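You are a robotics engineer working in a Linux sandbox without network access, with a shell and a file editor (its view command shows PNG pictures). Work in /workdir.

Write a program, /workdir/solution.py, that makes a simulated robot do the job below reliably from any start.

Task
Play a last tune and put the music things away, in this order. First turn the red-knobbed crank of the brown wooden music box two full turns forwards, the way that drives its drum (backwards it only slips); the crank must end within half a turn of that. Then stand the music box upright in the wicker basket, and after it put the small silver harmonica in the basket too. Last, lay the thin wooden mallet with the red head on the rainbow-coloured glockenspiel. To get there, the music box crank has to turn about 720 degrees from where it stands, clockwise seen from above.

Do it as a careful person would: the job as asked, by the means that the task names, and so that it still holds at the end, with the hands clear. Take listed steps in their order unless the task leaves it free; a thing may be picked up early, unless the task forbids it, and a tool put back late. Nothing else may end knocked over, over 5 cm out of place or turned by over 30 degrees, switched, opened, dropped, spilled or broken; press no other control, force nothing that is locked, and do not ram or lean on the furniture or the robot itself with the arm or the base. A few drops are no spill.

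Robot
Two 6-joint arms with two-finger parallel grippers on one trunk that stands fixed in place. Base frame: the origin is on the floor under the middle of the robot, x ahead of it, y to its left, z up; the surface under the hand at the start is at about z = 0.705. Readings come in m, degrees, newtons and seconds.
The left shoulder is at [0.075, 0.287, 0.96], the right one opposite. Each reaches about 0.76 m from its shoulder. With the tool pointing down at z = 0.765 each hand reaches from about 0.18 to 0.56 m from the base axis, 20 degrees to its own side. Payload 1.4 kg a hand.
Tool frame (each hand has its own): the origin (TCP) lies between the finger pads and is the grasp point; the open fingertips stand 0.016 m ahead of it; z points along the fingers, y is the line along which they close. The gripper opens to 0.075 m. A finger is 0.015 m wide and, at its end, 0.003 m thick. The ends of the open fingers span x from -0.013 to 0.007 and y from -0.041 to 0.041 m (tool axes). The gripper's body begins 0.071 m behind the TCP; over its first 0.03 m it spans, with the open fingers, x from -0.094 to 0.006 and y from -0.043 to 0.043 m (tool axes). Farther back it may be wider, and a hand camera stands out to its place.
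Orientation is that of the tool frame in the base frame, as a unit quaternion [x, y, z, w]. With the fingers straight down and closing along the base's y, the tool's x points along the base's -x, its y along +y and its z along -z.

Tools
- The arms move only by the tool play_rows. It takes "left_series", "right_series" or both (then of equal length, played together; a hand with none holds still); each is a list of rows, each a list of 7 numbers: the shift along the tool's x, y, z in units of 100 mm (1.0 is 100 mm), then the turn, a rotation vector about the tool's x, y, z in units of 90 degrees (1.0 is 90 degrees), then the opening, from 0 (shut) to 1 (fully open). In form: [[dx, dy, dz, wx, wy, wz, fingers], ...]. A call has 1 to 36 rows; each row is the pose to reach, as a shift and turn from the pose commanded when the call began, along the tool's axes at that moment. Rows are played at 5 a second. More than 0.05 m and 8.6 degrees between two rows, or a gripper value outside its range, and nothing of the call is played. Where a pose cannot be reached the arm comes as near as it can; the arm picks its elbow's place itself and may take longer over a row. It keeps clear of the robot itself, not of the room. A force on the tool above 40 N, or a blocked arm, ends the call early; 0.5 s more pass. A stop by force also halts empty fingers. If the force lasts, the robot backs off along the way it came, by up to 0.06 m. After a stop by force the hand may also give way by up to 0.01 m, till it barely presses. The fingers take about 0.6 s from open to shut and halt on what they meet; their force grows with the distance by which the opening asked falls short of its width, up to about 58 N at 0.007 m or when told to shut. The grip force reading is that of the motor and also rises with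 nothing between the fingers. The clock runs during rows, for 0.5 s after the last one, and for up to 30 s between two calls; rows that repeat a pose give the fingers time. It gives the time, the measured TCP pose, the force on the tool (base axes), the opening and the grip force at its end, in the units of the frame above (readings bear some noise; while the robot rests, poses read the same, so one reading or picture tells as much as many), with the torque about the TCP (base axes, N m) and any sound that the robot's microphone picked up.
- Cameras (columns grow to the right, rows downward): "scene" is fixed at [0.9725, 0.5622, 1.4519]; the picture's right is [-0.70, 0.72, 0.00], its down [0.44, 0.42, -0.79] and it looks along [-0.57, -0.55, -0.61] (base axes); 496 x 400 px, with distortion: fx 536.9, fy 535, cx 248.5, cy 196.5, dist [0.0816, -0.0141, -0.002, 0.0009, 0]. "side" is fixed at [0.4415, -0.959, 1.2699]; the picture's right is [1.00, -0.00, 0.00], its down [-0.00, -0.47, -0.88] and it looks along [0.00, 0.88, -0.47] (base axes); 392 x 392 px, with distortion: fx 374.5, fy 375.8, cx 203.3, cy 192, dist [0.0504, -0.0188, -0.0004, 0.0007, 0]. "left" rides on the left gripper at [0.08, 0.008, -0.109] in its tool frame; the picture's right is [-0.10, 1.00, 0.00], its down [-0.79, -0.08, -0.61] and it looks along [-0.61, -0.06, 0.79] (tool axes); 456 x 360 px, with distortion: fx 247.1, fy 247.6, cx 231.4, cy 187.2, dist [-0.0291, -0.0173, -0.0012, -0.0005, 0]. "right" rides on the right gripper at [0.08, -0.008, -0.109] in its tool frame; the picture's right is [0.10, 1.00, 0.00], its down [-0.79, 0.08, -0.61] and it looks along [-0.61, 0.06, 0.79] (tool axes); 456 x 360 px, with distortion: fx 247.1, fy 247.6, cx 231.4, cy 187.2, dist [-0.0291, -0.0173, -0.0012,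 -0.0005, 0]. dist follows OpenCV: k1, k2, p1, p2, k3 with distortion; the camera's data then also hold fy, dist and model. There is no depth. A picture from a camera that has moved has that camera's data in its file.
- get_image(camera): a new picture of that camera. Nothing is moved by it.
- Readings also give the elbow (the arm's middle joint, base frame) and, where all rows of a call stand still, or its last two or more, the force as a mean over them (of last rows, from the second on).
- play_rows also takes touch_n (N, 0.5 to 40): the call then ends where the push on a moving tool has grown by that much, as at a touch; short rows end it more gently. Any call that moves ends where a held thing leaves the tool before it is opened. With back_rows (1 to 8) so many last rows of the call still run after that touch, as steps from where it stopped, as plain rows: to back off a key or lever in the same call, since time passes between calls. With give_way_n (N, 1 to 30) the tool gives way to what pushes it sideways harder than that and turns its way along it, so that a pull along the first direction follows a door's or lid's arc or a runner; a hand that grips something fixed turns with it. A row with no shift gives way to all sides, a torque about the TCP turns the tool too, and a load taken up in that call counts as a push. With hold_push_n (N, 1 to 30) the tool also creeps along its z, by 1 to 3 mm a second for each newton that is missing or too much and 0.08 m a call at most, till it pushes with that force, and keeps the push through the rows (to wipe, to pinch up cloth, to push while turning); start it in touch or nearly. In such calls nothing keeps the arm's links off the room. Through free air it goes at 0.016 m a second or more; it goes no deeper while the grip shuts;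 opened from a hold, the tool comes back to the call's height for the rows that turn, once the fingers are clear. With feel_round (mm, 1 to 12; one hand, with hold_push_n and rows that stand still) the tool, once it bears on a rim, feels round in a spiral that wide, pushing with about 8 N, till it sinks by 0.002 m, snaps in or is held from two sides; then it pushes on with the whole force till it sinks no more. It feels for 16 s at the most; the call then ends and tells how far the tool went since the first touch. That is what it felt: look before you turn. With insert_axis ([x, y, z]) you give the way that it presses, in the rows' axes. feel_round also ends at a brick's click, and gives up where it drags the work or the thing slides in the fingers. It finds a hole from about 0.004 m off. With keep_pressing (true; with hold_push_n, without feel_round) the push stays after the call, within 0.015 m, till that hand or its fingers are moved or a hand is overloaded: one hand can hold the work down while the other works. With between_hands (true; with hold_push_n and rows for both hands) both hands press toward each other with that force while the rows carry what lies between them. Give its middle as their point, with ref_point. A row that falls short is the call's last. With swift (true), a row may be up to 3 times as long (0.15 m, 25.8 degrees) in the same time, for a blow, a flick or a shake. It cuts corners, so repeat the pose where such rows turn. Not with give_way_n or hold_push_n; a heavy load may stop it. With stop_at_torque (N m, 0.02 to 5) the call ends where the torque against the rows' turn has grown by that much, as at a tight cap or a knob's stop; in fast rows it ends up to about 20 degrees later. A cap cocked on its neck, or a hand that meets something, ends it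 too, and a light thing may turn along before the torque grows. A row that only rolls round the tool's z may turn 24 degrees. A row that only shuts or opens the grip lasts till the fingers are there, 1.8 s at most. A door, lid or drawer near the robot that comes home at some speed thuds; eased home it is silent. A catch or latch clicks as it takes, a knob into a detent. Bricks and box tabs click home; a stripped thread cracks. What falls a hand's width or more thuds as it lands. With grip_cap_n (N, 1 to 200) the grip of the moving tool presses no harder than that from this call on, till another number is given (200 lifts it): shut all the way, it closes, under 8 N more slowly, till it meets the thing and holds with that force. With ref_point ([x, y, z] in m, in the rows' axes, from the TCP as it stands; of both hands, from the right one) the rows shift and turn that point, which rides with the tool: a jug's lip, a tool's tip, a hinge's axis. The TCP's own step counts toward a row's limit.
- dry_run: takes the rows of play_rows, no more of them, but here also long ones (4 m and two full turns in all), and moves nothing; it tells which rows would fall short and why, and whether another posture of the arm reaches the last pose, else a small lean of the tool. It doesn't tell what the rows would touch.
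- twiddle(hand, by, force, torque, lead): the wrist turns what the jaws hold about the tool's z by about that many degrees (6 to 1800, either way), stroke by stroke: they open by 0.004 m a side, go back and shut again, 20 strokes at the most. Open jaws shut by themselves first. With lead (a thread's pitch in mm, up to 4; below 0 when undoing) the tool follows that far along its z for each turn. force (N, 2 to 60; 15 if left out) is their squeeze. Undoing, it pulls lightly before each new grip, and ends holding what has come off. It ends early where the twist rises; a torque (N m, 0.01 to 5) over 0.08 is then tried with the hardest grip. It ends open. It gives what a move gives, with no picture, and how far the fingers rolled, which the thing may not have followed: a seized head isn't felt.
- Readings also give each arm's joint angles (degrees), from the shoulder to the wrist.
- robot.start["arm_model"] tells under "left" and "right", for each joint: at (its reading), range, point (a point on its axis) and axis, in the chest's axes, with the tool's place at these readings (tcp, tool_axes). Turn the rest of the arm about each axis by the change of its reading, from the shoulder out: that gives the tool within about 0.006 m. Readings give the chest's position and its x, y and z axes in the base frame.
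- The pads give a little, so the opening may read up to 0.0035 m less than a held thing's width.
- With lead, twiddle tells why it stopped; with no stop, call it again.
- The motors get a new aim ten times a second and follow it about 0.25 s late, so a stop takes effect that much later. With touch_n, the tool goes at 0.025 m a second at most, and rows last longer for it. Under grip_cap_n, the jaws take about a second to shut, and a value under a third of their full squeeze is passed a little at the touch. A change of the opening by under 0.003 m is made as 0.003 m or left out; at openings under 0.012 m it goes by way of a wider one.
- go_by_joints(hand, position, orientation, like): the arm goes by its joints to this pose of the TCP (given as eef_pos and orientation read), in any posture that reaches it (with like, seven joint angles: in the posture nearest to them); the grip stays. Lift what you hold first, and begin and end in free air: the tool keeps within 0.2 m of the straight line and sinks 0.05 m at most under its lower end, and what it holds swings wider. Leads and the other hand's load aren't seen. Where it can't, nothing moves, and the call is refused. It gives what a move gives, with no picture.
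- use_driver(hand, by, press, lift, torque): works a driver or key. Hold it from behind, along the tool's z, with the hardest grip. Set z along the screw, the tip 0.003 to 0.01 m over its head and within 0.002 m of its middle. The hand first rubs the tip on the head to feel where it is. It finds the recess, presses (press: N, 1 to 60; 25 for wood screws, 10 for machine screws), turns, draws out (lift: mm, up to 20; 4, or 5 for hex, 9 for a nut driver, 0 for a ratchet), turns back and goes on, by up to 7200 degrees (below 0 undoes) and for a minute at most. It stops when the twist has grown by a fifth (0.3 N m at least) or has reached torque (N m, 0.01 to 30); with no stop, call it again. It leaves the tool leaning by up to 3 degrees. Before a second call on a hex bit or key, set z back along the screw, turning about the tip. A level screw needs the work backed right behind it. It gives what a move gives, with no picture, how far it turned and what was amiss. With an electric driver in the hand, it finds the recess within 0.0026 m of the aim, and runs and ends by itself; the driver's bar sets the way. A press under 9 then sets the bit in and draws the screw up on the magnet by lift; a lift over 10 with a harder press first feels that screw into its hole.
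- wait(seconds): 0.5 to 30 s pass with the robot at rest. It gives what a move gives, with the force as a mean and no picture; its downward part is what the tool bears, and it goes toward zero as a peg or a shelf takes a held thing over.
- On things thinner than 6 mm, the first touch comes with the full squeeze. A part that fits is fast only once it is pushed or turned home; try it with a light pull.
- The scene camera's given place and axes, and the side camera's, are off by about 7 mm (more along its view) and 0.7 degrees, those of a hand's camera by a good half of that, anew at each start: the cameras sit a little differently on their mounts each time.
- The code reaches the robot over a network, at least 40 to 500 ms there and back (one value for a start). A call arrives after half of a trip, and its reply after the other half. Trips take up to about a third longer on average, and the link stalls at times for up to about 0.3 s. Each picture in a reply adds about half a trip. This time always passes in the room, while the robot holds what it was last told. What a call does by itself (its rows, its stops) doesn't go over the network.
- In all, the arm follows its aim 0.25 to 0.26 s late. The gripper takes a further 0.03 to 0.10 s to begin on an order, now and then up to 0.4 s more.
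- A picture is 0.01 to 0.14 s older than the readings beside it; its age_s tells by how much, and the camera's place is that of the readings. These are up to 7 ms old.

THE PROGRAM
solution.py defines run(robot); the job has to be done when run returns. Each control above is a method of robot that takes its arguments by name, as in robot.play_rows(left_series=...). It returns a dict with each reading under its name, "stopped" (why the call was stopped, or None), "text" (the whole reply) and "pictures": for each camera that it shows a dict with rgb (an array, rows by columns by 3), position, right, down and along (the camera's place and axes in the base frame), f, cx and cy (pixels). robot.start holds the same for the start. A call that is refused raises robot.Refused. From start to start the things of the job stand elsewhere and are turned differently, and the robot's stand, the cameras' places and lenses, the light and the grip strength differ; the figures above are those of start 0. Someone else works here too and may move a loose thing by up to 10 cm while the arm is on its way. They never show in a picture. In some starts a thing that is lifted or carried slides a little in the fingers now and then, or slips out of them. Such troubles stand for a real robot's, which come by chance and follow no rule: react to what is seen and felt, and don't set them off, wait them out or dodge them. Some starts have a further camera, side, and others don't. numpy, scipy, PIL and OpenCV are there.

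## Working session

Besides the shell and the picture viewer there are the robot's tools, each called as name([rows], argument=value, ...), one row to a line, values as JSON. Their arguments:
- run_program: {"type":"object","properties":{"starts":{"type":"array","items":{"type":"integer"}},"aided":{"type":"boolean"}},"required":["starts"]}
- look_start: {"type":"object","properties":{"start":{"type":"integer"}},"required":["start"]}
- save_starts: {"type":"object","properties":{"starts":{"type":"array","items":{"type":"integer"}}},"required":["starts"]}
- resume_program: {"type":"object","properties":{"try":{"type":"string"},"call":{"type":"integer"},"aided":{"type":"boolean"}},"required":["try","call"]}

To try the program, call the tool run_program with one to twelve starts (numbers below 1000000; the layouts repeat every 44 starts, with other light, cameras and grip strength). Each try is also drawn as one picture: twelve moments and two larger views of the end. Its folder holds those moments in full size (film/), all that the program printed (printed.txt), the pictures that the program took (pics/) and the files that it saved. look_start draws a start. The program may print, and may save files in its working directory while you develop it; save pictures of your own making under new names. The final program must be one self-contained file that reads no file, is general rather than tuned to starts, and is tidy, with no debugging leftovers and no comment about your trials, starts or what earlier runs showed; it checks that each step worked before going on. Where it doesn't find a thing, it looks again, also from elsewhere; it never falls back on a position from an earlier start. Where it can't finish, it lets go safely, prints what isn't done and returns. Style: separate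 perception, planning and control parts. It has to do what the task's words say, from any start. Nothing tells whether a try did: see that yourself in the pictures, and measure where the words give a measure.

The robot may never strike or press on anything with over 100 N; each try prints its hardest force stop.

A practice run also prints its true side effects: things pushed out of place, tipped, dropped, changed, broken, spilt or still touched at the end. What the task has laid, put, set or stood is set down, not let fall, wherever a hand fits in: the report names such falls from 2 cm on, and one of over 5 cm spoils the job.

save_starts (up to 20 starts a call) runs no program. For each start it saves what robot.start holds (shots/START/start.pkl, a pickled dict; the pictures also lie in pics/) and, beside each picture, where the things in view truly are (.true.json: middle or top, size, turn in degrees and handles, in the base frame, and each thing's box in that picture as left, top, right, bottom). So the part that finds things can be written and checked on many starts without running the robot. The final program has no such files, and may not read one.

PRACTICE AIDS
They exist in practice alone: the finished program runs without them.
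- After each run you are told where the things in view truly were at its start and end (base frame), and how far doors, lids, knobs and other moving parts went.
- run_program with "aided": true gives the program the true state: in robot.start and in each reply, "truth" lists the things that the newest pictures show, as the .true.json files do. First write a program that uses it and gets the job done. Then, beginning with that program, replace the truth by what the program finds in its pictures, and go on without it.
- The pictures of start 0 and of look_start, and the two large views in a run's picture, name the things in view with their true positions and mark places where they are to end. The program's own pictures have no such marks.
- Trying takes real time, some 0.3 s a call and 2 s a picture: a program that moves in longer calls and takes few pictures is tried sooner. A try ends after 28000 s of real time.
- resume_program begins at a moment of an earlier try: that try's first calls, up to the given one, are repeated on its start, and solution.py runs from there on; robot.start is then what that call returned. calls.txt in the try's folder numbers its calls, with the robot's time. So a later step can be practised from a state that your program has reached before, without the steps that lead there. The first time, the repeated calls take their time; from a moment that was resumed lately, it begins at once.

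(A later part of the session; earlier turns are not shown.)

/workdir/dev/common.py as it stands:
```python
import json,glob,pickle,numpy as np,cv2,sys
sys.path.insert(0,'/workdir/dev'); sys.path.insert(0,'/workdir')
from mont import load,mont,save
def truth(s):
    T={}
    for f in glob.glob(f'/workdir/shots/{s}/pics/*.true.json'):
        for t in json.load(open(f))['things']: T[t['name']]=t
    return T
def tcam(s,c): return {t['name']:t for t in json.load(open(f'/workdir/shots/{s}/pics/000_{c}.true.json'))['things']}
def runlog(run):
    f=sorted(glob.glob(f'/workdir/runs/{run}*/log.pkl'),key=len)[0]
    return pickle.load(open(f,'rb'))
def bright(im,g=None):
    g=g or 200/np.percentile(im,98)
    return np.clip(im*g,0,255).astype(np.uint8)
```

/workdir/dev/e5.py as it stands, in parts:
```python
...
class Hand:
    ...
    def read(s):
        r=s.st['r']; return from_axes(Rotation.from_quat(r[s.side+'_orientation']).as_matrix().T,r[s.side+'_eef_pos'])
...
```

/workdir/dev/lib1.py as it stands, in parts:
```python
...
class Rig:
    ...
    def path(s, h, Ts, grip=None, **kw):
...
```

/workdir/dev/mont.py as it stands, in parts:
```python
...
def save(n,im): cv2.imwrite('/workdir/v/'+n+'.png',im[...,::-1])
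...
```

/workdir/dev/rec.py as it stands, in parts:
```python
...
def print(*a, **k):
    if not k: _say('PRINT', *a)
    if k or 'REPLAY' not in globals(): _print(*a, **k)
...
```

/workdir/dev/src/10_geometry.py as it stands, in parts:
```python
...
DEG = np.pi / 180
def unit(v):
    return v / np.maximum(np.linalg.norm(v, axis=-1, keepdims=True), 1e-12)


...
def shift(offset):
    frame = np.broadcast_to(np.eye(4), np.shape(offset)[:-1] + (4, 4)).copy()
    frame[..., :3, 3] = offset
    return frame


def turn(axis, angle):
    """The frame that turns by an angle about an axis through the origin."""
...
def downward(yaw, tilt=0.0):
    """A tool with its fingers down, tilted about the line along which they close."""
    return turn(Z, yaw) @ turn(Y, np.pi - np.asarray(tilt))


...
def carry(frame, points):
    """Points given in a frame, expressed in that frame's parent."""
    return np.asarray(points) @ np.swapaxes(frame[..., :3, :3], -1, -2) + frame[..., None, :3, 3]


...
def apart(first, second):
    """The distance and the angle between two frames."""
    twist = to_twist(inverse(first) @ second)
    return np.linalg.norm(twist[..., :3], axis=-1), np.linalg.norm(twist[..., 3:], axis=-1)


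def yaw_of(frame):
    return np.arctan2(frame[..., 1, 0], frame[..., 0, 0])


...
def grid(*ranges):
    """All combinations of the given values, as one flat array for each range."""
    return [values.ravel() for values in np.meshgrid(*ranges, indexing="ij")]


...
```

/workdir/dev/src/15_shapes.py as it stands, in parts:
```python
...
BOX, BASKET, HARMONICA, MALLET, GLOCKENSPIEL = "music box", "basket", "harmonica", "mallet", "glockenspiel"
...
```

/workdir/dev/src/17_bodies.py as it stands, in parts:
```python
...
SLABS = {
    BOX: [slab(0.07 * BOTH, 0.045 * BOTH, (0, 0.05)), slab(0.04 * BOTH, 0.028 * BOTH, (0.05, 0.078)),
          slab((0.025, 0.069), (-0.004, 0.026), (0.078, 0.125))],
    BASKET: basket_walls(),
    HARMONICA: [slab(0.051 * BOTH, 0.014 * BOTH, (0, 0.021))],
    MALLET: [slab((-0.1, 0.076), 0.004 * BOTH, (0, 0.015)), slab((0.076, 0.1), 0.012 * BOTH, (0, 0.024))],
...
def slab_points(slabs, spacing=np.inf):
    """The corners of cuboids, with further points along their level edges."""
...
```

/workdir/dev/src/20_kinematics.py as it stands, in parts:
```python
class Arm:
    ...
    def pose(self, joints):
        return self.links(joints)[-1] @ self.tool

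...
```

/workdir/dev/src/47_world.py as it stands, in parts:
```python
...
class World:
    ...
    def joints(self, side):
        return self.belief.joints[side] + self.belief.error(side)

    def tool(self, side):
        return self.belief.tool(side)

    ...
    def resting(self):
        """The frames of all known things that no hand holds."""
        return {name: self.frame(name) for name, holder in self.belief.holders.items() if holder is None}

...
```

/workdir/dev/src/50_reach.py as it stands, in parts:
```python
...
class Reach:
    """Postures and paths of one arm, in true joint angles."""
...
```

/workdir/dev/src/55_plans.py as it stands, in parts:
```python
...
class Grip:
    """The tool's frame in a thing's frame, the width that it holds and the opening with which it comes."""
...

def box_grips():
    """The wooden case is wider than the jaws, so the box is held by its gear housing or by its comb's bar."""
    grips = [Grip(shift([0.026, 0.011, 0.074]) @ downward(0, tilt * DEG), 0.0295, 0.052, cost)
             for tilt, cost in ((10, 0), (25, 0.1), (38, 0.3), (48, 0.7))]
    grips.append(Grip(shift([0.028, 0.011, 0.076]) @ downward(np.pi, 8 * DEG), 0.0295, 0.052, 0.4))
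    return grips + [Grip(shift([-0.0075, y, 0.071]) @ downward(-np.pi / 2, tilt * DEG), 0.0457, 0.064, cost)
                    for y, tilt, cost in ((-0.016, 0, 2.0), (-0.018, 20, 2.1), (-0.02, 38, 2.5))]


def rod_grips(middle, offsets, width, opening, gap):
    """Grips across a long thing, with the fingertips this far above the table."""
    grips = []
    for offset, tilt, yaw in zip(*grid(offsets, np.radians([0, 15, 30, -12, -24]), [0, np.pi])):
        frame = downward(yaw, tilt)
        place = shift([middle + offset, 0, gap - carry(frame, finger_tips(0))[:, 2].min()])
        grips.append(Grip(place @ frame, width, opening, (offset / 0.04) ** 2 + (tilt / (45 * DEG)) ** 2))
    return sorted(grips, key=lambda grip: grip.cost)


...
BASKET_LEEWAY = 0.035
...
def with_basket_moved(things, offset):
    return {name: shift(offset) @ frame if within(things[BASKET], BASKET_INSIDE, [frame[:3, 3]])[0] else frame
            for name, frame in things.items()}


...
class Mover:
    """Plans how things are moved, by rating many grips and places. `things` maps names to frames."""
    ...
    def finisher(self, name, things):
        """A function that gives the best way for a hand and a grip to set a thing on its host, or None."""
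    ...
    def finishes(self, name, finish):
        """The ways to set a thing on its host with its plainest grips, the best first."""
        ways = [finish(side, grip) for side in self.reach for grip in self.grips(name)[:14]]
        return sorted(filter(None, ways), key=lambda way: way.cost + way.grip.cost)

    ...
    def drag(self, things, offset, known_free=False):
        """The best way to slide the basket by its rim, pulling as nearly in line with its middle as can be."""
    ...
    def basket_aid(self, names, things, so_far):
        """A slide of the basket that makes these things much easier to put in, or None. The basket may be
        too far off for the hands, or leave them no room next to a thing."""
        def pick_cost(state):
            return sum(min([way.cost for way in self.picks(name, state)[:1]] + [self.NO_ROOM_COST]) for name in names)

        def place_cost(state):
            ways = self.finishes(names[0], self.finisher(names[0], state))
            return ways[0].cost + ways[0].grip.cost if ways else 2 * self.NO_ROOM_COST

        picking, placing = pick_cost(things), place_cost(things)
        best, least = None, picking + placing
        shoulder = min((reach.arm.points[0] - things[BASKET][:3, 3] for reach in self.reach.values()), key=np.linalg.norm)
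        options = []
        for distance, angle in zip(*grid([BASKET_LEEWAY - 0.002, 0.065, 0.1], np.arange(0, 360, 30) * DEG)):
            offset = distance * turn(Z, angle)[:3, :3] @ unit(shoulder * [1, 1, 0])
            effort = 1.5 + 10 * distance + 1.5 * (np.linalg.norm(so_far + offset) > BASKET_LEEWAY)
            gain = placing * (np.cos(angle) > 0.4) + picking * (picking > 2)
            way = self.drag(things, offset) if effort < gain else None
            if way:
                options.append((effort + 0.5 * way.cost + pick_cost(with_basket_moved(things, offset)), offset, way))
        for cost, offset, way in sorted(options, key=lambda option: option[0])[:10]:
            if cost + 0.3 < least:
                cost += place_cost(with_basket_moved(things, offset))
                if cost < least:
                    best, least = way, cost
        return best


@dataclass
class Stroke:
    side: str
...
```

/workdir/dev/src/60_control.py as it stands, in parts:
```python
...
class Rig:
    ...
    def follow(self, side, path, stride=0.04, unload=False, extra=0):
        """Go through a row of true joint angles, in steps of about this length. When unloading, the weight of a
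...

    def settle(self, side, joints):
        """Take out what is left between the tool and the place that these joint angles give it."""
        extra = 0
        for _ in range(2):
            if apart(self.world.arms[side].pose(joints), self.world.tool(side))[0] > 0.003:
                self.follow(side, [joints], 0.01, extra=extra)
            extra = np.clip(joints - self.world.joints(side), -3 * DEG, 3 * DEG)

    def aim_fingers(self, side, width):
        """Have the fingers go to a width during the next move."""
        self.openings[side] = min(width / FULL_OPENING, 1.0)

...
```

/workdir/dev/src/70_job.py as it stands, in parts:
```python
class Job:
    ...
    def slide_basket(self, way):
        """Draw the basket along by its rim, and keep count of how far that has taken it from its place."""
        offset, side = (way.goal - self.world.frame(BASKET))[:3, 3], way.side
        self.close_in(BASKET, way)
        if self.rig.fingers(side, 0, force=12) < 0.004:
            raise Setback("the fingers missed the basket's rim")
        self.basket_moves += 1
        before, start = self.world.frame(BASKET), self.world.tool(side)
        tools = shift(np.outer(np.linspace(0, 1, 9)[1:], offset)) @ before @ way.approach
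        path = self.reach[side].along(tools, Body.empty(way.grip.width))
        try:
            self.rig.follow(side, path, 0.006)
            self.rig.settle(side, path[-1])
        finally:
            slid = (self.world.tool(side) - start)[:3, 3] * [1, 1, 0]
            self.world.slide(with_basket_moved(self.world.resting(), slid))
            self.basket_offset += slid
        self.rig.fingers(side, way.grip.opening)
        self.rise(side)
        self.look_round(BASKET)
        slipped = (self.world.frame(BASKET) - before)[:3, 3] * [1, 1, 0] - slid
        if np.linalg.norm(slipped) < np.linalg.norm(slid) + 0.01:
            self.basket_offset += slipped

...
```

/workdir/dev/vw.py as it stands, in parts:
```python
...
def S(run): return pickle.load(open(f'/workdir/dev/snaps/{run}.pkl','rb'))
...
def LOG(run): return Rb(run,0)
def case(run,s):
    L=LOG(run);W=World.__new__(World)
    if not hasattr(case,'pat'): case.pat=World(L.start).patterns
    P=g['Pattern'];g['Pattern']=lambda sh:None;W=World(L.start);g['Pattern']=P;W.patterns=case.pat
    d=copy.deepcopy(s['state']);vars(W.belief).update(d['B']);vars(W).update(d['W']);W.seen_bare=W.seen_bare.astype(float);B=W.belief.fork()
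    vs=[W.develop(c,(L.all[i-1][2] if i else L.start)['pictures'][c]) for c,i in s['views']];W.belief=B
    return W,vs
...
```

```bash
cd /workdir; cat dev/src/40_vision.py; cat dev/replay.py dev/vw.py dev/par.sh dev/rec.py
```

```text
def typical(colour):
    """The features of a colour: red and blue against green, brightness and roughness."""
    hue, saturation, brightness, roughness = COLOURS[colour][0]
    return np.array([saturation * np.cos(hue * DEG), saturation * np.sin(hue * DEG), brightness, roughness])


class View:
    """An undistorted picture, with each pixel's colour ratios, brightness and roughness."""

    def __init__(self, camera, picture):
        self.camera = camera
        self.focus = np.array([picture["f"], picture.get("fy", picture["f"])])
        self.centre = np.array([picture["cx"], picture["cy"]])
        self.given = from_axes([picture["right"], picture["down"], picture["along"]], picture["position"])
        lens = np.vstack([np.c_[np.diag(self.focus), self.centre], Z])
        height, width = picture["rgb"].shape[:2]
        columns, rows = cv2.initUndistortRectifyMap(lens, np.array(picture.get("dist", np.zeros(5))), None, lens,
                                                    (width, height), cv2.CV_32FC1)
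        self.rgb = cv2.remap(picture["rgb"].astype(np.float32), columns, rows, cv2.INTER_CUBIC,
                             borderMode=cv2.BORDER_REPLICATE).clip(0, 255)
        self.free = ((columns > 1) & (rows > 1) & (columns < width - 2) & (rows < height - 2)).astype(np.float32)
        smooth = cv2.GaussianBlur(self.rgb, (0, 0), 0.7)
        red, green, blue = cv2.split(np.log(smooth + 5))
        grey = np.log(smooth.mean(2) + 10)
        rough = cv2.magnitude(cv2.Sobel(grey, cv2.CV_32F, 1, 0), cv2.Sobel(grey, cv2.CV_32F, 0, 1)) / 8
        for operation, size in ((cv2.MORPH_CLOSE, 7), (cv2.MORPH_OPEN, 11)):
            rough = cv2.morphologyEx(rough, operation, cv2.getStructuringElement(cv2.MORPH_ELLIPSE, (size, size)))
        self.features = cv2.merge([red - green, blue - green, 0.3 * green, 0.3 * np.log(rough + 0.02)])
        self.table = self._table_features()
        self.maps = {}

    def _table_features(self):
        """The typical features of the smooth part of the work area, or None if little of it is in view."""
        pixels = np.stack(grid(np.arange(2, self.free.shape[1], 5), np.arange(2, self.free.shape[0], 5)), -1)
        rays = np.c_[(pixels - self.centre) / self.focus, np.ones(len(pixels))] @ self.given[:3, :3].T
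        eye = self.given[:3, 3]
        x, y, _ = (eye + rays * (TABLE - eye[2]) / np.minimum(rays[:, 2:], -1e-3)).T
        found = sample(self.features, pixels)[(x > 0.28) & (x < 0.8) & (np.abs(y) < 0.55)]
        found = found[found[:, 1] < -0.2]
        return np.median(found[found[:, 3] <= np.median(found[:, 3])], 0) if len(found) > 200 else None

    def likeness(self, colour):
        """How well each pixel matches a colour, from 0 to 1."""
        if colour not in self.maps:
            self.maps[colour] = self._stands_out(colour) if colour == "stick" else self._within(colour)
        return self.maps[colour]

    def _within(self, colour):
        red, blue, brightness, roughness = cv2.split((self.features - self.table + typical("table")).astype(np.float32))
        middle, half = COLOURS[colour]
        hue = np.degrees(wrap(np.arctan2(blue, red) - middle[0] * DEG))
        misses = (hue, np.hypot(red, blue) - middle[1], brightness - middle[2], roughness - middle[3])
        return np.min([np.clip(0.5 + (width - np.abs(miss)) / edge, 0, 1) if width < 180 else np.ones_like(miss)
                       for miss, width, edge in zip(misses, half, (5, 0.1, 0.1, 0.1))], 0)

    def _stands_out(self, colour):
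        """For a colour close to the table's: how far each pixel leans its way from those around it."""
        lean = cv2.convertScaleAbs(np.clip((self.features - self.table) @ unit(typical(colour) - typical("table"))
                                           * 400 + 128, 0, 255))
        return np.clip((lean.astype(np.float32) - cv2.medianBlur(lean, 31)) / 24, 0, 1)

    def project(self, frame, points):
        """Pixels of points in a frame that is given in the camera's axes; far outside if behind the camera."""
        seen = carry(frame, points)
        return seen[..., :2] / np.maximum(seen[..., 2:], 0.005) * self.focus + self.centre

    def hull(self, frame, corners):
        """The corners on the outline of a convex solid, in order, and their pixels."""
        pixels = self.project(frame, corners)
        order = cv2.convexHull(pixels.astype(np.float32), returnPoints=False)[:, 0]
        return corners[order], pixels[order]

    def without(self, frame, solids, margin):
        """This view with the given convex solids, and a margin of pixels around them, left out."""
        cover = np.zeros_like(self.free)
        for corners in solids:
            ahead = corners[carry(frame, corners)[:, 2] > 0.02]
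            if len(ahead) > 2:
                cv2.fillConvexPoly(cover, np.round(self.hull(frame, ahead)[1]).astype(np.int32), 1)
        rest = copy.copy(self)
        rest.free = self.free * (1 - cv2.dilate(cover, np.ones((2 * margin + 1,) * 2)))
        return rest


def sample(image, pixels, border=cv2.BORDER_REPLICATE):
    flat = np.atleast_3d(pixels.T).T.astype(np.float32)
    values = cv2.remap(image, flat[..., 0], flat[..., 1], cv2.INTER_LINEAR, borderMode=border)
    return values.reshape(pixels.shape[:-1] + image.shape[2:])


def outline(view, parts, frame, ground):
    """Points on the visible edges of a model, their outward normals in the picture and the change of
    features to expect across them. Later parts cover earlier ones."""
    hulls = [view.hull(frame, corners) for _, corners in parts]
    sides = [np.roll(pixels, -1, 0) - pixels for _, pixels in hulls]
    normals = [unit(side[:, ::-1] * [1, -1]) for side in sides]
    points, across, owner = [], [], []
    for i, (corners, _) in enumerate(hulls):
        lengths = np.linalg.norm(sides[i], axis=1).clip(1e-6, 900)
        ends = np.cumsum(lengths)
        along = np.arange(1.5, ends[-1], 3)
        side = np.searchsorted(ends, along)
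        back = ((ends[side] - along) / lengths[side])[:, None]
        points.append(corners[side] * back + np.roll(corners, -1, 0)[side] * (1 - back))
        across.append(normals[i][side])
        owner.append(np.full(len(side), i + 1))
    points, across, owner = np.vstack(points), np.vstack(across), np.concatenate(owner)
    if not len(points):
        return points, across, np.zeros((0, 4)), 0.0
    pixels = view.project(frame, points)

    def part_at(places):
        found = np.zeros(len(places), int)
        for i, ((_, corners), normal) in enumerate(zip(hulls, normals)):
            found[(places @ normal.T <= (corners * normal).sum(1)).all(1)] = i + 1
        return found

    colours = np.array([typical(colour) for colour in [ground] + [colour for colour, _ in parts]])
    outside = part_at(pixels + 2 * across)
    change = colours[outside] - colours[owner]
    edge = (part_at(pixels - across) <= owner) & (outside < owner) & change.any(1)
    shown = edge & (sample(view.free, pixels, cv2.BORDER_CONSTANT) > 0.99)
    return points[shown], across[shown], unit(change[shown]), shown.sum() / max(edge.sum(), 1)


def seek_edges(view, pixels, across, change, reach):
    """How far along its normal each expected edge lies, and how strong it is."""
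    steps = np.arange(-reach - 3, reach + 3.1, 0.5)
    lines = pixels[:, None] + steps[:, None] * across[:, None]
    aside = across[:, None, ::-1] * [1, -1]
    features, rgb = (sum(sample(image, lines + k * aside) for k in (-1, 0, 1)) / 3
                     for image in (view.features, view.rgb))
    rise = 2 * ndimage.gaussian_filter1d((features * change[:, None]).sum(-1), 2, axis=1, order=1)
    rise *= sample(view.free, lines, cv2.BORDER_CONSTANT)
    rows = np.arange(len(pixels))
    best = (rise * np.exp(-0.5 * (steps / (reach + 1)) ** 2))[:, 6:-6].argmax(1) + 6
    step = rgb[rows, best + 5] - rgb[rows, best - 5]
    sharp = ndimage.gaussian_filter1d((rgb * step[:, None]).sum(-1), 1.5, axis=1, order=1)
    near = best[:, None] + np.arange(-4, 5)
    weights = sharp[rows[:, None], near]
    weights = np.clip(weights - 0.5 * weights.max(1, keepdims=True), 1e-9, None)
    return (weights * steps[near]).sum(1) / weights.sum(1), rise[rows, best]


@dataclass
class Fit:
    """A model laid over a picture."""
    frame: np.ndarray
    information: np.ndarray
    pull: np.ndarray
    quality: float
    share: float
    count: int


def fit_outline(view, shape, frame, expected, doubt, reaches, ground="table"):
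    """Move a model from a first frame until its edges lie on the picture's, seeking them within so many
    pixels. It is held to an expected frame with the given covariance."""
    prior = np.linalg.inv(doubt)
    for reach in reaches:
        points, across, change, share = outline(view, shape.parts, frame, ground)
        if len(points) < 12:
            return None
        pixels = view.project(frame, points)
        offset, strength = seek_edges(view, pixels, across, change, reach)
        wanted = (pixels * across).sum(1) + offset
        for _ in range(4):
            seen = carry(frame, points)
            miss = wanted - (view.project(frame, points) * across).sum(1)
            slope = across * view.focus / seen[:, 2:]
            slope = np.c_[slope, -(slope * seen[:, :2]).sum(1) / seen[:, 2]] @ frame[:3, :3]
            slope = np.c_[slope, np.cross(points, slope)]
            spread = max(reach / 4, shape.blur)
            weight = np.clip(strength / shape.contrast / 1.6, 0, 1) ** 2 / (1 + (miss / spread) ** 2) ** 2
            weight *= min(1, 60 / len(points)) / spread ** 2
            information, pull = slope.T @ (slope * weight[:, None]), slope.T @ (weight * miss)
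            step = np.linalg.solve(information + prior, pull - prior @ to_twist(inverse(expected) @ frame))
            frame = frame @ from_twist(step)
    matched = (np.abs(miss) < 1.2 * shape.blur) & (strength > shape.contrast)
    facing = np.round(np.arctan2(across[:, 1], across[:, 0]) / (np.pi / 4)).astype(int) % 8
    quality = np.average(matched, weights=np.bincount(facing)[facing] ** -0.5)
    return Fit(frame, information, pull - information @ step, quality, share, len(points))


def probes(shape):
    """Sample points of a shape seen from above: (colour, points on top) for each visible part,
    and points on a ring around it at the height of its nearest part."""
    step, half = 0.001, 250
    tops = np.array([corners[:, 2].max() for _, corners in shape.parts])
    labels = np.zeros((2 * half, 2 * half), np.uint8)
    for i in np.argsort(tops, kind="stable"):
        pixels = np.round(shape.parts[i][1][:, 1::-1] / step + half).astype(np.int32)
        cv2.fillConvexPoly(labels, cv2.convexHull(pixels), int(i) + 1)

    def spread(mask, count):
        cells = np.argwhere(mask)
        chosen, distance = [], np.linalg.norm(cells - cells.mean(0), axis=1)
        for _ in range(count):
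            chosen.append(cells[distance.argmax()])
            distance = np.minimum(distance, np.linalg.norm(cells - chosen[-1], axis=1))
        return np.array(chosen)

    inside = []
    for i, (colour, _) in enumerate(shape.parts):
        depth = ndimage.distance_transform_edt(labels == i + 1) * step
        if depth.max() > 0.002:
            cells = spread(depth >= min(shape.cell, 0.6 * depth.max()), int(np.clip(np.sqrt((depth > 0).sum()) / 3, 6, 30)))
            inside.append((colour, np.c_[(cells - half) * step, np.full(len(cells), tops[i] - 0.003)]))
    gap, nearest = ndimage.distance_transform_edt(labels == 0, return_indices=True)
    cells = spread(np.abs(gap * step - 1.6 * shape.cell) < step, 32)
    return inside, np.c_[(cells - half) * step, tops[labels[tuple(nearest[:, cells[:, 0], cells[:, 1]])] - 1] - 0.003]


class Pattern:
    """Scores how well a picture's colours agree with a shape: its own on top, and others around it."""
    AREA = ((0.14, 1.0), (-0.72, 0.72))

    def __init__(self, shape):
        self.cell = shape.cell
        self.inside, self.ring = probes(shape)
        self.colours = sorted({colour for colour, _ in self.inside})

    @staticmethod
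    def _agreement(view, frame, colours, points):
        pixels = view.project(frame, points)
        likeness = np.max([sample(view.likeness(colour), pixels) for colour in colours], 0)
        return (likeness - 0.15) * sample(view.free, pixels, cv2.BORDER_CONSTANT)

    def _covered(self, view, frame, points):
        """A place counts as covered by the thing only if it looks so both at its top and at its foot."""
        return np.minimum(*(self._agreement(view, frame, self.colours, points * [1, 1, k]) for k in (1, 0.1)))

    def score(self, view, frame):
        on_top = [self._agreement(view, frame, [colour], points).mean(-1) for colour, points in self.inside]
        return np.mean(on_top, 0) - self._covered(view, frame, self.ring).mean(-1)

    def shown(self, view, frame):
        """The share of the shape that the picture can show."""
        return np.mean([sample(view.free, view.project(frame, points), cv2.BORDER_CONSTANT).mean()
                        for _, points in self.inside])

    def search(self, view, camera, floor, count):
        """The best scoring level frames on a floor at the given height."""
        radius = np.linalg.norm(self.ring[:, :2], axis=1).max()
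        pad = int(radius / self.cell) + 2
        xs, ys = (np.arange(low - pad * self.cell, high + pad * self.cell, self.cell) for low, high in self.AREA)
        frame = inverse(camera) @ shift(floor * Z)

        def plane(height):
            return vector(xs[:, None], ys, height)

        layers = [(self._agreement(view, frame, [colour], plane(points[0, 2])) / len(points) / len(self.inside), points)
                  for colour, points in self.inside]
        layers += [(self._covered(view, frame, plane(height)) / -len(self.ring), self.ring[self.ring[:, 2] == height])
                   for height in np.unique(self.ring[:, 2])]
        yaws = np.linspace(0, 2 * np.pi, int(4 * radius / self.cell), endpoint=False)
        rows, columns = len(xs) - 2 * pad, len(ys) - 2 * pad
        scores = np.zeros((len(yaws), rows, columns), np.float32)
        for total, spin in zip(scores, turn(Z, yaws)):
            for layer, points in layers:
                for i, j in np.round(carry(spin, points)[:, :2] / self.cell).astype(int) + pad:
                    total += layer[i:i + rows, j:j + columns]
        found, near = [], int(0.4 * radius / self.cell)
        while len(found) < count and scores.max() > 0.15:
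            k, i, j = np.unravel_index(scores.argmax(), scores.shape)
            found.append(level(xs[i + pad], ys[j + pad], floor, yaws[k]))
            alike = np.abs(wrap(yaws - yaws[k])) < 30 * DEG
            scores[alike, max(i - near, 0):i + near + 1, max(j - near, 0):j + near + 1] = 0
        return found
# replay a logged run through the run's own code (old=True) or the current code; python replay.py RUN upto
import sys,pickle,core,numpy as np
from common import *
class Done(BaseException): pass
class Rb:
    class Refused(Exception): pass
    def __init__(s,run,upto):
        s.start,s.all=pickle.load(open(f'/workdir/runs/{run}/log.pkl','rb'));s.i=0;s.upto=upto;s.n=0
    def play_rows(s,**a):
        while s.i<len(s.all) and s.all[s.i][0]!='play_rows': s.i+=1
        if s.i>=min(s.upto,len(s.all)): raise Done
        s.i+=1;s.n=s.i;return s.all[s.i-1][2]
    def get_image(s,camera):
        j=s.i;c=[]
        while j<len(s.all) and s.all[j][0]!='play_rows':
            if s.all[j][1]['camera']==camera: c.append(j)
            j+=1
        if not c: raise KeyError(camera)
        j=next((j for j in c if j>=s.n),c[-1]);s.n=j+1
        if j>=s.upto: raise Done
        return s.all[j][2]
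def replay(run,upto,old=False,setup=None,quiet=True):
    g={'REPLAY':1,'__name__':'__main__'}
    src=open(f'/workdir/runs/{run}/solution.py').read().split('# ---- development only')[0] if old else core.src()
    exec(src+open('/workdir/dev/rec.py').read(),g)
    rb=Rb(run,upto);R=g['_R']=g['_Rec'](rb)
    g['_say']=(lambda *a:None) if quiet else (lambda *a:print('%3d'%rb.n,*a))
    v0=g['Rig'].views
    def views(s,*cs):
        o=[]
        for c in cs:
            try: o+=v0(s,c)
            except KeyError: pass
        return o
    g['Rig'].views=views
    J=g['Job'](R)
    if setup: setup(g,J,rb)
    try: J.do()
    except Done: pass
    return g,J
def overlay(g,W,v,names,belief=None,k=1.5):
    import cv2
    B=belief or W.belief;im=cv2.resize(np.clip(v.rgb*(150/max(v.rgb.mean()*1.6,1)),0,255).astype(np.uint8),None,fx=k,fy=k,interpolation=cv2.INTER_CUBIC);eye=g['inverse'](B.camera(v))
    for n in names:
        if n in B.anchors:
            for _,c in g['SHAPES'][n].parts:
                if (g['carry'](eye@B.thing(n),c)[:,2]>.01).all(): cv2.polylines(im,[((v.hull(eye@B.thing(n),c)[1]+.5)*k-.5).round().astype(np.int32)],True,(0,255,0),1)
    return im
def snap(g,W):
    B=W.belief;return dict(B={k:v for k,v in vars(B).items() if k!='arms'},W={k:v for k,v in vars(W).items() if k in('table_colours','widths','crank','footprints','seen_bare')})
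def restore(g,run,d):
    import copy
    W=g['World'](Rb(run,0).start);d=copy.deepcopy(d);vars(W.belief).update(d['B']);vars(W).update(d['W']);return W
if __name__=='__main__':
    # save the world as it was before each picture-based locate of the run: snaps/RUN.pkl  {call: (state, name, [call numbers of views])}
    import copy,os
    for run in sys.argv[1:]:
        S=[]
        def setup(g,J,rb):
            W=J.world;lo=W.locate;de=W.develop
            def d(c,p): v=de(c,p);v.call=rb.n;return v
            def l(n,vs,**k):
                S.append(dict(call=rb.n,name=n,views=[(v.camera,getattr(v,'call',0)) for v in vs],state=copy.deepcopy(snap(g,W)),truth=copy.deepcopy(g['_R'].truth)));S[-1]['state']['W']['seen_bare']=W.seen_bare.astype(np.float16);return lo(n,vs,**k)
            W.locate=l;W.develop=d
        replay(run,10**6,True,setup);os.makedirs('snaps',exist_ok=True);pickle.dump(S,open(f'snaps/{run}.pkl','wb'));print(run,len(S),S[-1]['call'])
# python vw.py RUN NAME call[:cam] ... : overlays before (green) / after (red) a locate with the current code
from replay import *
g={};core.use(g);globals().update({k:v for k,v in g.items() if k[:2]!='__' and k!='run'})
import functools
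@functools.cache
def S(run): return pickle.load(open(f'/workdir/dev/snaps/{run}.pkl','rb'))
@functools.cache
def LOG(run): return Rb(run,0)
def case(run,s):
    L=LOG(run);W=World.__new__(World)
    if not hasattr(case,'pat'): case.pat=World(L.start).patterns
    P=g['Pattern'];g['Pattern']=lambda sh:None;W=World(L.start);g['Pattern']=P;W.patterns=case.pat
    d=copy.deepcopy(s['state']);vars(W.belief).update(d['B']);vars(W).update(d['W']);W.seen_bare=W.seen_bare.astype(float);B=W.belief.fork()
    vs=[W.develop(c,(L.all[i-1][2] if i else L.start)['pictures'][c]) for c,i in s['views']];W.belief=B
    return W,vs
if __name__=='__main__':
    run,name=sys.argv[1:3];name=[n for n in SHAPES if n.startswith(name)][0];ims=[]
    for a in sys.argv[3:]:
        s=[s for s in S(run) if s['call']==int(a.split(':')[0]) and s['name']==name][0];W,vs=case(run,s)
        v=[v for v in vs if ':' not in a or v.camera==a.split(':')[1]][0];B=W.belief.fork();M=[];m0=W._match
        def m(b,vv,n,r): o=m0(b,vv,n,r);M.append('%s %.2f/%.1f'%(vv.camera,*o));return o
        W._match=m;ok=W.locate(name,vs);print(a,ok,M[:len(vs)],W.frame(name)[:3,3].round(3))
        im=overlay(g,W,v,[name],B,1.);im2=overlay(g,W,v,[name],None,1.);im[(im2==(0,255,0)).all(-1)]=(255,0,0);cv2.putText(im,a,(5,18),0,.6,(255,255,255));ims.append(im)
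    import os;os.system('rm -f /workdir/v/a.png');save('a',mont(ims,3,456,360))
export OMP_NUM_THREADS=1 OPENBLAS_NUM_THREADS=1; f=$1; shift; (timeout 560 python $f 0 "$@" > o0.txt 2>&1 &  timeout 560 python $f 1 "$@" > o1.txt 2>&1; wait); cat o0.txt o1.txt | sort -n -s


# ---- development only ----
import pickle, time, sys, traceback
_OUT = open('trace.txt', 'w') if 'REPLAY' not in globals() else sys.stdout
_TN = {BOX:'music box',BASKET:'wicker basket',HARMONICA:'harmonica',MALLET:'glockenspiel mallet',GLOCKENSPIEL:'toy glockenspiel'}
class _Rec:
    def __init__(s, r): s.r, s.start, s.Refused, s.log, s.truth = r, r.start, r.Refused, [], {}
    def __getattr__(s, k):
        def f(**a):
            try: o = getattr(s.r, k)(**a)
            except s.r.Refused as e: s.log.append((k, a, str(e))); raise
            s.log.append((k, a, o))
            for t in o.get('truth', []): s.truth[t['name']] = t
            return o
        return f
_R = None
def _say(*a): print('%3d' % len(_R.log), *a, file=_OUT, flush=True)
def _f(F): return '(%.3f %.3f %.3f %.0f)' % (*F[:3, 3], yaw_of(F) / DEG)
def _hook(cls, name, show):
    g = getattr(cls, name)
    def h(self, *a, **k):
        t = time.process_time()
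        o = g(self, *a, **k); m = show(self, o, *a, **k); t = time.process_time() - t
        if m: _say(name, m, '[%.0fs]' % t if t > 3 and cls is not Job else '')
        return o
    setattr(cls, name, h)
def _way(n, w): return 'None' if not w else '%s %s g%s%s cost %.1f %s' % (n, w.side, [i for i, g in enumerate(GRIPS[n]) if g is w.grip], '' if w.approach is None or np.allclose(w.approach, w.grip.frame) else '*', w.cost, _f(w.goal))
_M = []
def _m(self, o, b, v, n, rough): _M.append('%s%s %.2f/%.1f' % (v.camera[:2], '' if rough else '!', *o))
def _loc(self, o, n, views, **k):
    t = _R.truth.get(_TN[n]); m = ' '.join(_M[:len(views)]) + (' +%d' % (len(_M) - len(views)) if len(_M) > len(views) else ''); _M.clear()
    if n not in self.belief.anchors: return n + ' unknown'
    F = self.frame(n); return '%s %s %s %s %s' % (n[:5], 'ok' if o else 'UNSEEN', _f(F), m, 'true (%.3f %.3f %.0f)' % (*t['centre'][:2], t['yaw']) if t else '')
_hook(World, '_match', _m); _hook(World, 'locate', _loc)
_hook(World, 'read_crank', lambda s, o, *a: '%s %s true %s' % (o, s.crank is not None and round(s.crank / DEG), _R.truth.get('music box crank', {}).get('now')))
_hook(Mover, 'transfer', lambda s, o, n, t: _way(n, o)); _hook(Mover, 'basket_aid', lambda s, o, *a: _way(BASKET, o))
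_hook(Winder, 'stroke', lambda s, o, *a: o and '%s %.0f..%.0f flip %.0f' % (o.side, o.cranks[0] / DEG, o.cranks[-1] / DEG, o.flip))
_hook(Rig, 'fingers', lambda s, o, side, w, **k: '%s ask %.4f got %.4f' % (side, w, o))
def _fol(s, o, side, path, *a, **k):
    T = s.world.arms[side].pose(np.asarray(path)[-1]); N = s.world.tool(side); r = _R.log[-1][2]
    return '%s to %s lean %.0f el %.0f off %s F %s w %.4f' % (side[0], _f(T), 180 - tilt_of(T) / DEG, r[side + '_joint angles'][3], ((N - T)[:3, 3] * 1000).round().astype(int).tolist(), np.round(r[side + '_wrist_force']).astype(int).tolist(), r[side + '_gripper_width'])
_hook(Rig, 'follow', _fol)
_print = print
def print(*a, **k):
    if not k: _say('PRINT', *a)
    if k or 'REPLAY' not in globals(): _print(*a, **k)
_run = run
def run(robot):
    global _R
    _R = _Rec(robot)
    try: _run(_R)
    finally:
        if 'REPLAY' not in globals(): pickle.dump((robot.start, _R.log), open('log.pkl', 'wb')); _say('cpu %.0f' % time.process_time())
```

```bash
cd /workdir; cat dev/fake.py; cat dev/core.py dev/build.sh; grep -n -E "transfer|basket_aid|PRINT" runs/012_start40/trace.txt | cut -c1-160; ls runs/012_start40 runs/012_start40/film
```

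```text
# kinematic stand-in to shake out code errors: ideal arm, no pictures (locate is stubbed)
from p1 import *
core.use(globals(),'60','70')
def go(s):
    d=load(s);T=truth(s)
    class Rb:
        start=d
        class Refused(Exception): pass
        def __init__(r): r.T={h:from_axes(Rotation.from_quat(d[h+'_orientation']).as_matrix().T,d[h+'_eef_pos']) for h in('left','right')};r.w={h:.075 for h in r.T};r.n=0;r.rows=0
        def play_rows(r,grip_cap_n=None,**k):
            (h,rows),=k.items();h=h.split('_')[0];R=np.array(rows);F=from_twist(R[:,:6]/Rig.ROW_UNITS);a,b=apart(np.vstack([np.eye(4)[None],F[:-1]]),F);r.n+=1;r.rows+=len(R)
            assert a.max()<.05 and b.max()<8.6*DEG and len(R)<=36,(a.max(),b.max())
            r.T[h]=r.T[h]@F[-1];r.w[h]=R[-1,6]*.075 or J.grip.width
            return {'stopped':None,'text':'',**{k:v for h in r.T for k,v in{h+'_orientation':Rotation.from_matrix(r.T[h][:3,:3]).as_quat(),h+'_eef_pos':r.T[h][:3,3],h+'_gripper_width':r.w[h]}.items()}}
    rb=Rb();J=Job(rb);W=J.world;W.belief=Belief(W.arms,W.cameras);W.feel(d);W.seen_bare[:]=1;W.crank=0.
    for n,k in TN.items(): W.belief.anchor(n,tframe(T[k]),lying(.001,1));W.footprints.append(carry(W.frame(n),slab_points(SLABS[n]))[:,:2])
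    W.locate=lambda *a,**k:True;J.rig.views=lambda *c:[];W.read_crank=lambda v,m:True
    tc=J.turn_crank;ci=J.close_in;o=[]
    def t(st): tc(st);W.crank=st.cranks[-1]+Winder.LAG;o.append('%s%.0f'%(st.side[0],W.crank/DEG))
    def c(n,w): J.grip=w.grip;ci(n,w);o.append('%s %s%d:%.1f'%(n[:4],w.side[0],gi(n,w.grip),w.cost))
    J.turn_crank=t;J.close_in=c;t0=time.time();J.do();print(s,*o,'calls',rb.n,'rows',rb.rows,'%.0fs'%(time.time()-t0),flush=True)
for s in ([int(a) for a in sys.argv[2:]] or range(44))[int(sys.argv[1])::2]: go(s)
import glob
def src(*only):
    return '\n\n'.join(open(f).read() for f in sorted(glob.glob('/workdir/dev/src/*.py')) if not only or f.split('/')[-1][:2] in only)
def use(g,*only):
    for f in sorted(glob.glob('/workdir/dev/src/*.py')):
        if not only or f.split('/')[-1][:2] in only: exec(compile(open(f).read(),f,'exec'),g)
cd /workdir/dev; python -c "
import core,sys
s=core.src().replace('\n\n\n\n','\n\n\n')
open('/workdir/solution.py','w').write(s+(open('rec.py').read() if len(sys.argv)<2 else ''))" $1; python -m py_compile ../solution.py; wc -l ../solution.py
69: 43 basket_aid basket left g[40] cost 0.6 (0.762 0.212 0.704 4) 
97: 67 basket_aid None 
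98: 67 transfer music box right g[2] cost 21.0 (0.473 -0.091 0.705 -29) 
128: 93 basket_aid None 
129: 93 transfer music box left g[3] cost 18.4 (0.746 0.212 0.713 -26) 
167:131 basket_aid None 
168:131 transfer None 
169:131 PRINT Trying again: no hand can take the harmonica to the basket.
175:134 basket_aid None 
176:134 transfer None 
177:134 PRINT Trying again: no hand can take the harmonica to the basket.
183:137 basket_aid None 
184:137 transfer None 
185:137 PRINT Trying again: no hand can take the harmonica to the basket.
191:140 basket_aid None 
192:140 transfer None 
193:140 PRINT Trying again: no hand can take the harmonica to the basket.
199:143 basket_aid None 
200:143 transfer None 
201:143 PRINT Trying again: no hand can take the harmonica to the basket.
207:146 basket_aid None 
208:146 transfer None 
209:146 PRINT Trying again: no hand can take the harmonica to the basket.
215:149 basket_aid None 
216:149 transfer None 
217:149 PRINT Trying again: no hand can take the harmonica to the basket.
223:152 basket_aid None 
224:152 transfer None 
225:152 PRINT Trying again: no hand can take the harmonica to the basket.
231:155 basket_aid None 
232:155 transfer None 
233:155 PRINT Trying again: no hand can take the harmonica to the basket.
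239:158 basket_aid None 
240:158 transfer None 
241:158 PRINT Trying again: no hand can take the harmonica to the basket.
247:161 basket_aid None 
248:161 transfer None 
249:161 PRINT Trying again: no hand can take the harmonica to the basket.
255:164 basket_aid None 
256:164 transfer None 
257:164 PRINT Trying again: no hand can take the harmonica to the basket.
258:164 PRINT Not done: putting the harmonica in the basket, sliding the basket back to its place, laying the mallet on the glockenspiel (no hand can take the h
runs/012_start40:
calls.txt
film
film.png
log.pkl
pics
printed.txt
solution.py
trace.txt

runs/012_start40/film:
00_0s.png
01_35s.png
02_97s.png
03_127s.png
04_149s.png
05_180s.png
06_232s.png
07_257s.png
08_283s.png
09_306s.png
10_346s.png
11_371s.png
```

```bash
cd /workdir/dev; cat > b1.py <<'E'
from vw import *
import cv2
run='012_start40'
s=[s for s in S(run) if s['call']==67][-1];W,vs=case(run,s)
R={k:Reach(W,k) for k in W.arms};M=Mover(W,R);T=W.resting()
for n,f in T.items(): print(n,f[:3,3].round(3),round(yaw_of(f)/DEG))
im=(W.seen_bare*255).astype(np.uint8);im=cv2.cvtColor(cv2.resize(im,None,fx=5,fy=5,interpolation=0),cv2.COLOR_GRAY2RGB)
for n,f in T.items():
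    p=carry(f,slab_points(SLABS[n]))[:,:2];p=((p-W.CELLS[0,0,:2])/.01*5+2.5)[:,::-1].astype(np.int32);cv2.polylines(im,[cv2.convexHull(p)],True,(255,0,0))
import os;os.system('rm -f ../v/a.png')
save('a',np.hstack([im[::-1,::-1],cv2.resize(LOG(run).start['pictures']['scene']['rgb'],(620,500))]))
sh=min((r.arm.points[0]-T[BASKET][:3,3] for r in R.values()),key=np.linalg.norm)
for d in (.033,.065,.1):
  for a in (-60,-30,0,30,60):
    off=d*turn(Z,a*DEG)[:3,:3]@unit(sh*[1,1,0]);w=M.drag(T,off);w2=M.drag(T,off,True)
    st=with_basket_moved(T,off);ws=M.finishes(BOX,M.finisher(BOX,st)) if w2 else None
    print(d,a,w and round(w.cost,1),w2 and round(w2.cost,1),ws and round(ws[0].cost,1))
E
python b1.py
```

```text
basket [0.775 0.215 0.705] 4
glockenspiel [ 0.628 -0.334  0.706] -90
music box [ 0.607 -0.113  0.705] 90
harmonica [0.508 0.065 0.705] -39
mallet [ 0.404 -0.272  0.705] -167
0.033 -60 None 5.9 15.4
0.033 -30 None 1.5 14.0
0.033 0 0.3 0.3 13.7
0.033 30 0.5 0.5 13.8
0.033 60 3.3 3.3 15.0
0.065 -60 None 5.9 14.1
0.065 -30 None 1.5 12.4
0.065 0 None 0.3 7.1
0.065 30 None None None
0.065 60 None None None
0.1 -60 None 5.9 13.1
0.1 -30 None 1.5 4.4
0.1 0 None None None
0.1 30 None None None
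0.1 60 None None None
```

View /workdir/v/a.png

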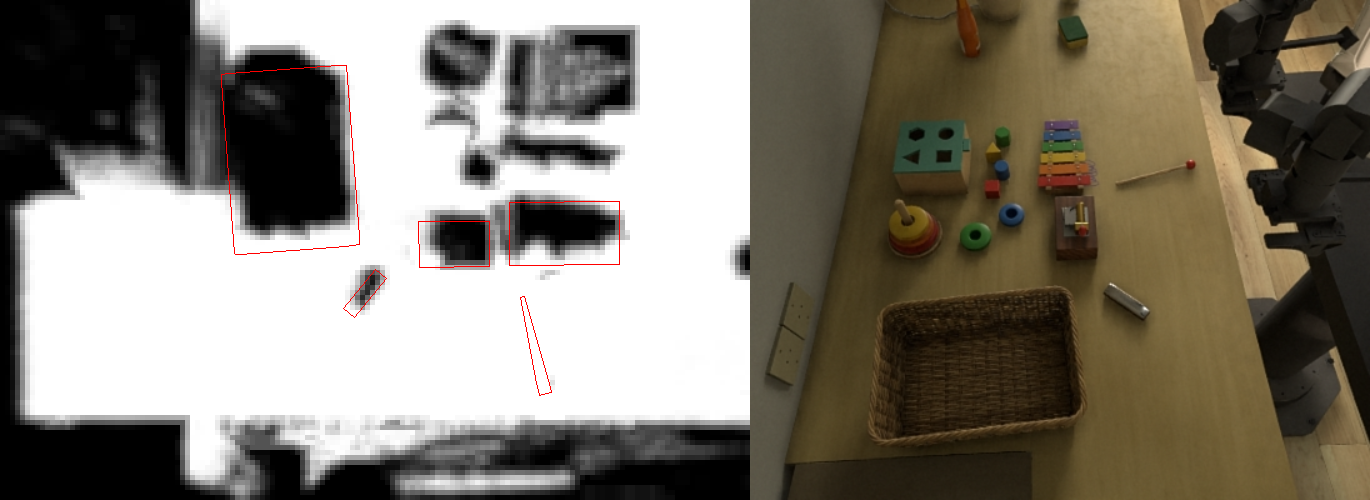

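```bash
cd /workdir/dev; python - <<'E'
import re
p='src/55_plans.py';s=open(p).read()
a=s.index('def box_grips');b=s.index('def rod_grips')
s=s[:a]+'''def box_grips():
    """The wooden case is wider than the jaws, so the box is held by its gear housing."""
    grips = [Grip(shift([0.026, 0.011, 0.074]) @ downward(0, tilt * DEG), 0.0295, 0.052, cost)
             for tilt, cost in ((10, 0), (25, 0.1), (38, 0.3), (48, 0.7))]
    return grips + [Grip(shift([0.028, 0.011, 0.076]) @ downward(np.pi, 8 * DEG), 0.0295, 0.052, 0.4)]


'''+s[b:]
a=s.index("        picking, placing = pick_cost(things)");b=s.index("@dataclass\nclass Stroke")
s=s[:a]+'''        picking, placing = pick_cost(things), place_cost(things)
        basket, options = things[BASKET], []
        nearer = unit(min((reach.arm.points[0, :2] - basket[:2, 3] for reach in self.reach.values()), key=np.linalg.norm))
        for distance, angle in zip(*grid([BASKET_LEEWAY - 0.005, 0.06, 0.085, 0.11], np.arange(0, 360, 22.5) * DEG)):
            offset = distance * turn(Z, yaw_of(basket) + angle)[:3, 0]
            effort = 1.5 + 10 * distance + 1.5 * (np.linalg.norm(so_far + offset) > BASKET_LEEWAY)
            relief = placing * min(offset[:2] @ nearer / 0.07, 1)
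            way = self.drag(things, offset) if effort < max(relief, 0) + picking * (picking > 2) else None
            if way:
                cost = effort + 0.5 * way.cost + pick_cost(with_basket_moved(things, offset))
                options.append((cost - relief, cost, offset, way))
        best, least = None, picking + placing
        for _, cost, offset, way in sorted(options, key=lambda option: option[0])[:10]:
            if cost + 0.3 < least:
                cost += place_cost(with_basket_moved(things, offset))
                if cost < least:
                    best, least = way, cost
        return best


'''+s[b:]
open(p,'w').write(s)
p='src/60_control.py';s=open(p).read()
a=s.index("        extra = 0\n        for _ in range(2):");b=s.index("    def aim_fingers")
s=s[:a]+'''        extra = 0
        for _ in range(tries):
            if apart(self.world.arms[side].pose(joints), self.world.tool(side))[0] < 0.003:
                break
            self.follow(side, [joints], 0.01, extra=extra)
            extra = np.clip(extra + joints - self.world.joints(side), -8 * DEG, 8 * DEG)

'''+s[b:]
s=s.replace("def settle(self, side, joints):","def settle(self, side, joints, tries=2):")
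open(p,'w').write(s)
p='src/70_job.py';s=open(p).read()
s=s.replace("""            self.rig.settle(side, path[-1])
        finally:""","""            self.rig.settle(side, path[-1], 4)
            self.rig.follow(side, [self.world.joints(side)], self.SLOW)
        finally:""")
open(p,'w').write(s)
E
cat > b1.py <<'E'
from vw import *
import time
run='012_start40'
for c in (43,67):
    s=[s for s in S(run) if s['call']==c][-1];W,vs=case(run,s)
    R={k:Reach(W,k) for k in W.arms};M=Mover(W,R);T=W.resting();t=time.time()
    w=M.basket_aid([BOX,HARMONICA],T,np.zeros(3));print(w and (w.cost,(w.goal-T[BASKET])[:3,3].round(3)),time.time()-t)
E
python b1.py; bash par.sh fake.py 1 8 9 10 21 23 24 32 34 38 40 43 | cut -c1-250
```

```text
(np.float64(0.7347106218583715), array([-0.06 , -0.004,  0.   ])) 4.17745041847229
(np.float64(0.32690265470342594), array([-0.03 , -0.002,  0.   ])) 2.8673408031463623
1 musi r3:35.5 l-173 l-347 l-532 l-708 bask l53:0.7 musi l3:6.8 harm l15:2.4 bask l53:0.7 mall r0:0.5 calls 99 rows 992 17s
8 r-197 r-364 r-555 r-720 bask l54:0.0 musi r0:3.9 musi l0:1.3 harm l0:0.4 bask l54:0.0 mall r1:0.1 calls 103 rows 1027 22s
9 r-102 r-287 r-460 r-646 r-720 bask l58:0.4 musi r4:6.5 musi l4:3.5 harm l12:1.5 bask l54:1.7 mall r0:0.0 calls 105 rows 1016 23s
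10 l-203 l-388 l-579 l-720 bask l26:0.0 musi r3:5.5 musi l4:1.1 harm l0:0.6 bask l26:0.0 mall r1:0.3 calls 102 rows 982 23s
21 r-144 r-311 r-502 r-669 r-720 bask l26:0.0 musi r1:4.1 musi l4:1.5 harm l5:1.3 bask l26:0.0 mall r0:0.0 calls 105 rows 1066 26s
23 r-167 r-341 r-526 r-697 r-720 musi r3:6.9 musi l0:2.7 harm l20:1.9 mall r0:0.4 calls 75 rows 853 10s
24 r-167 r-341 r-532 r-702 r-720 bask l1:0.0 musi r2:8.2 musi l3:4.7 harm l3:2.9 bask l1:0.2 mall r1:0.3 calls 106 rows 1097 23s
32 r-155 r-341 r-514 r-699 r-720 bask l24:0.2 musi l0:1.2 harm l0:0.5 bask l22:0.3 mall r1:0.0 calls 91 rows 850 20s
34 r-78 r-269 r-437 r-628 r-720 musi l4:4.4 harm l12:2.2 mall r0:0.1 calls 63 rows 720 12s
38 r-203 r-382 r-573 r-720 bask l63:0.0 musi l4:1.6 harm l6:0.5 bask l62:0.1 mall r0:0.1 calls 87 rows 847 18s
40 r-167 r-341 r-532 r-702 r-720 bask l0:0.5 musi r2:7.4 musi l3:4.4 harm l1:5.6 bask l0:0.6 mall r1:0.2 calls 106 rows 1077 36s
43 r-167 r-335 r-526 r-697 r-720 bask l1:0.0 musi r2:5.8 musi l4:2.9 harm l21:3.2 bask l70:1.9 mall r0:0.1 calls 106 rows 1024 26s
```

```bash
cd /workdir/dev; bash build.sh
```

```text
1875 ../solution.py
```

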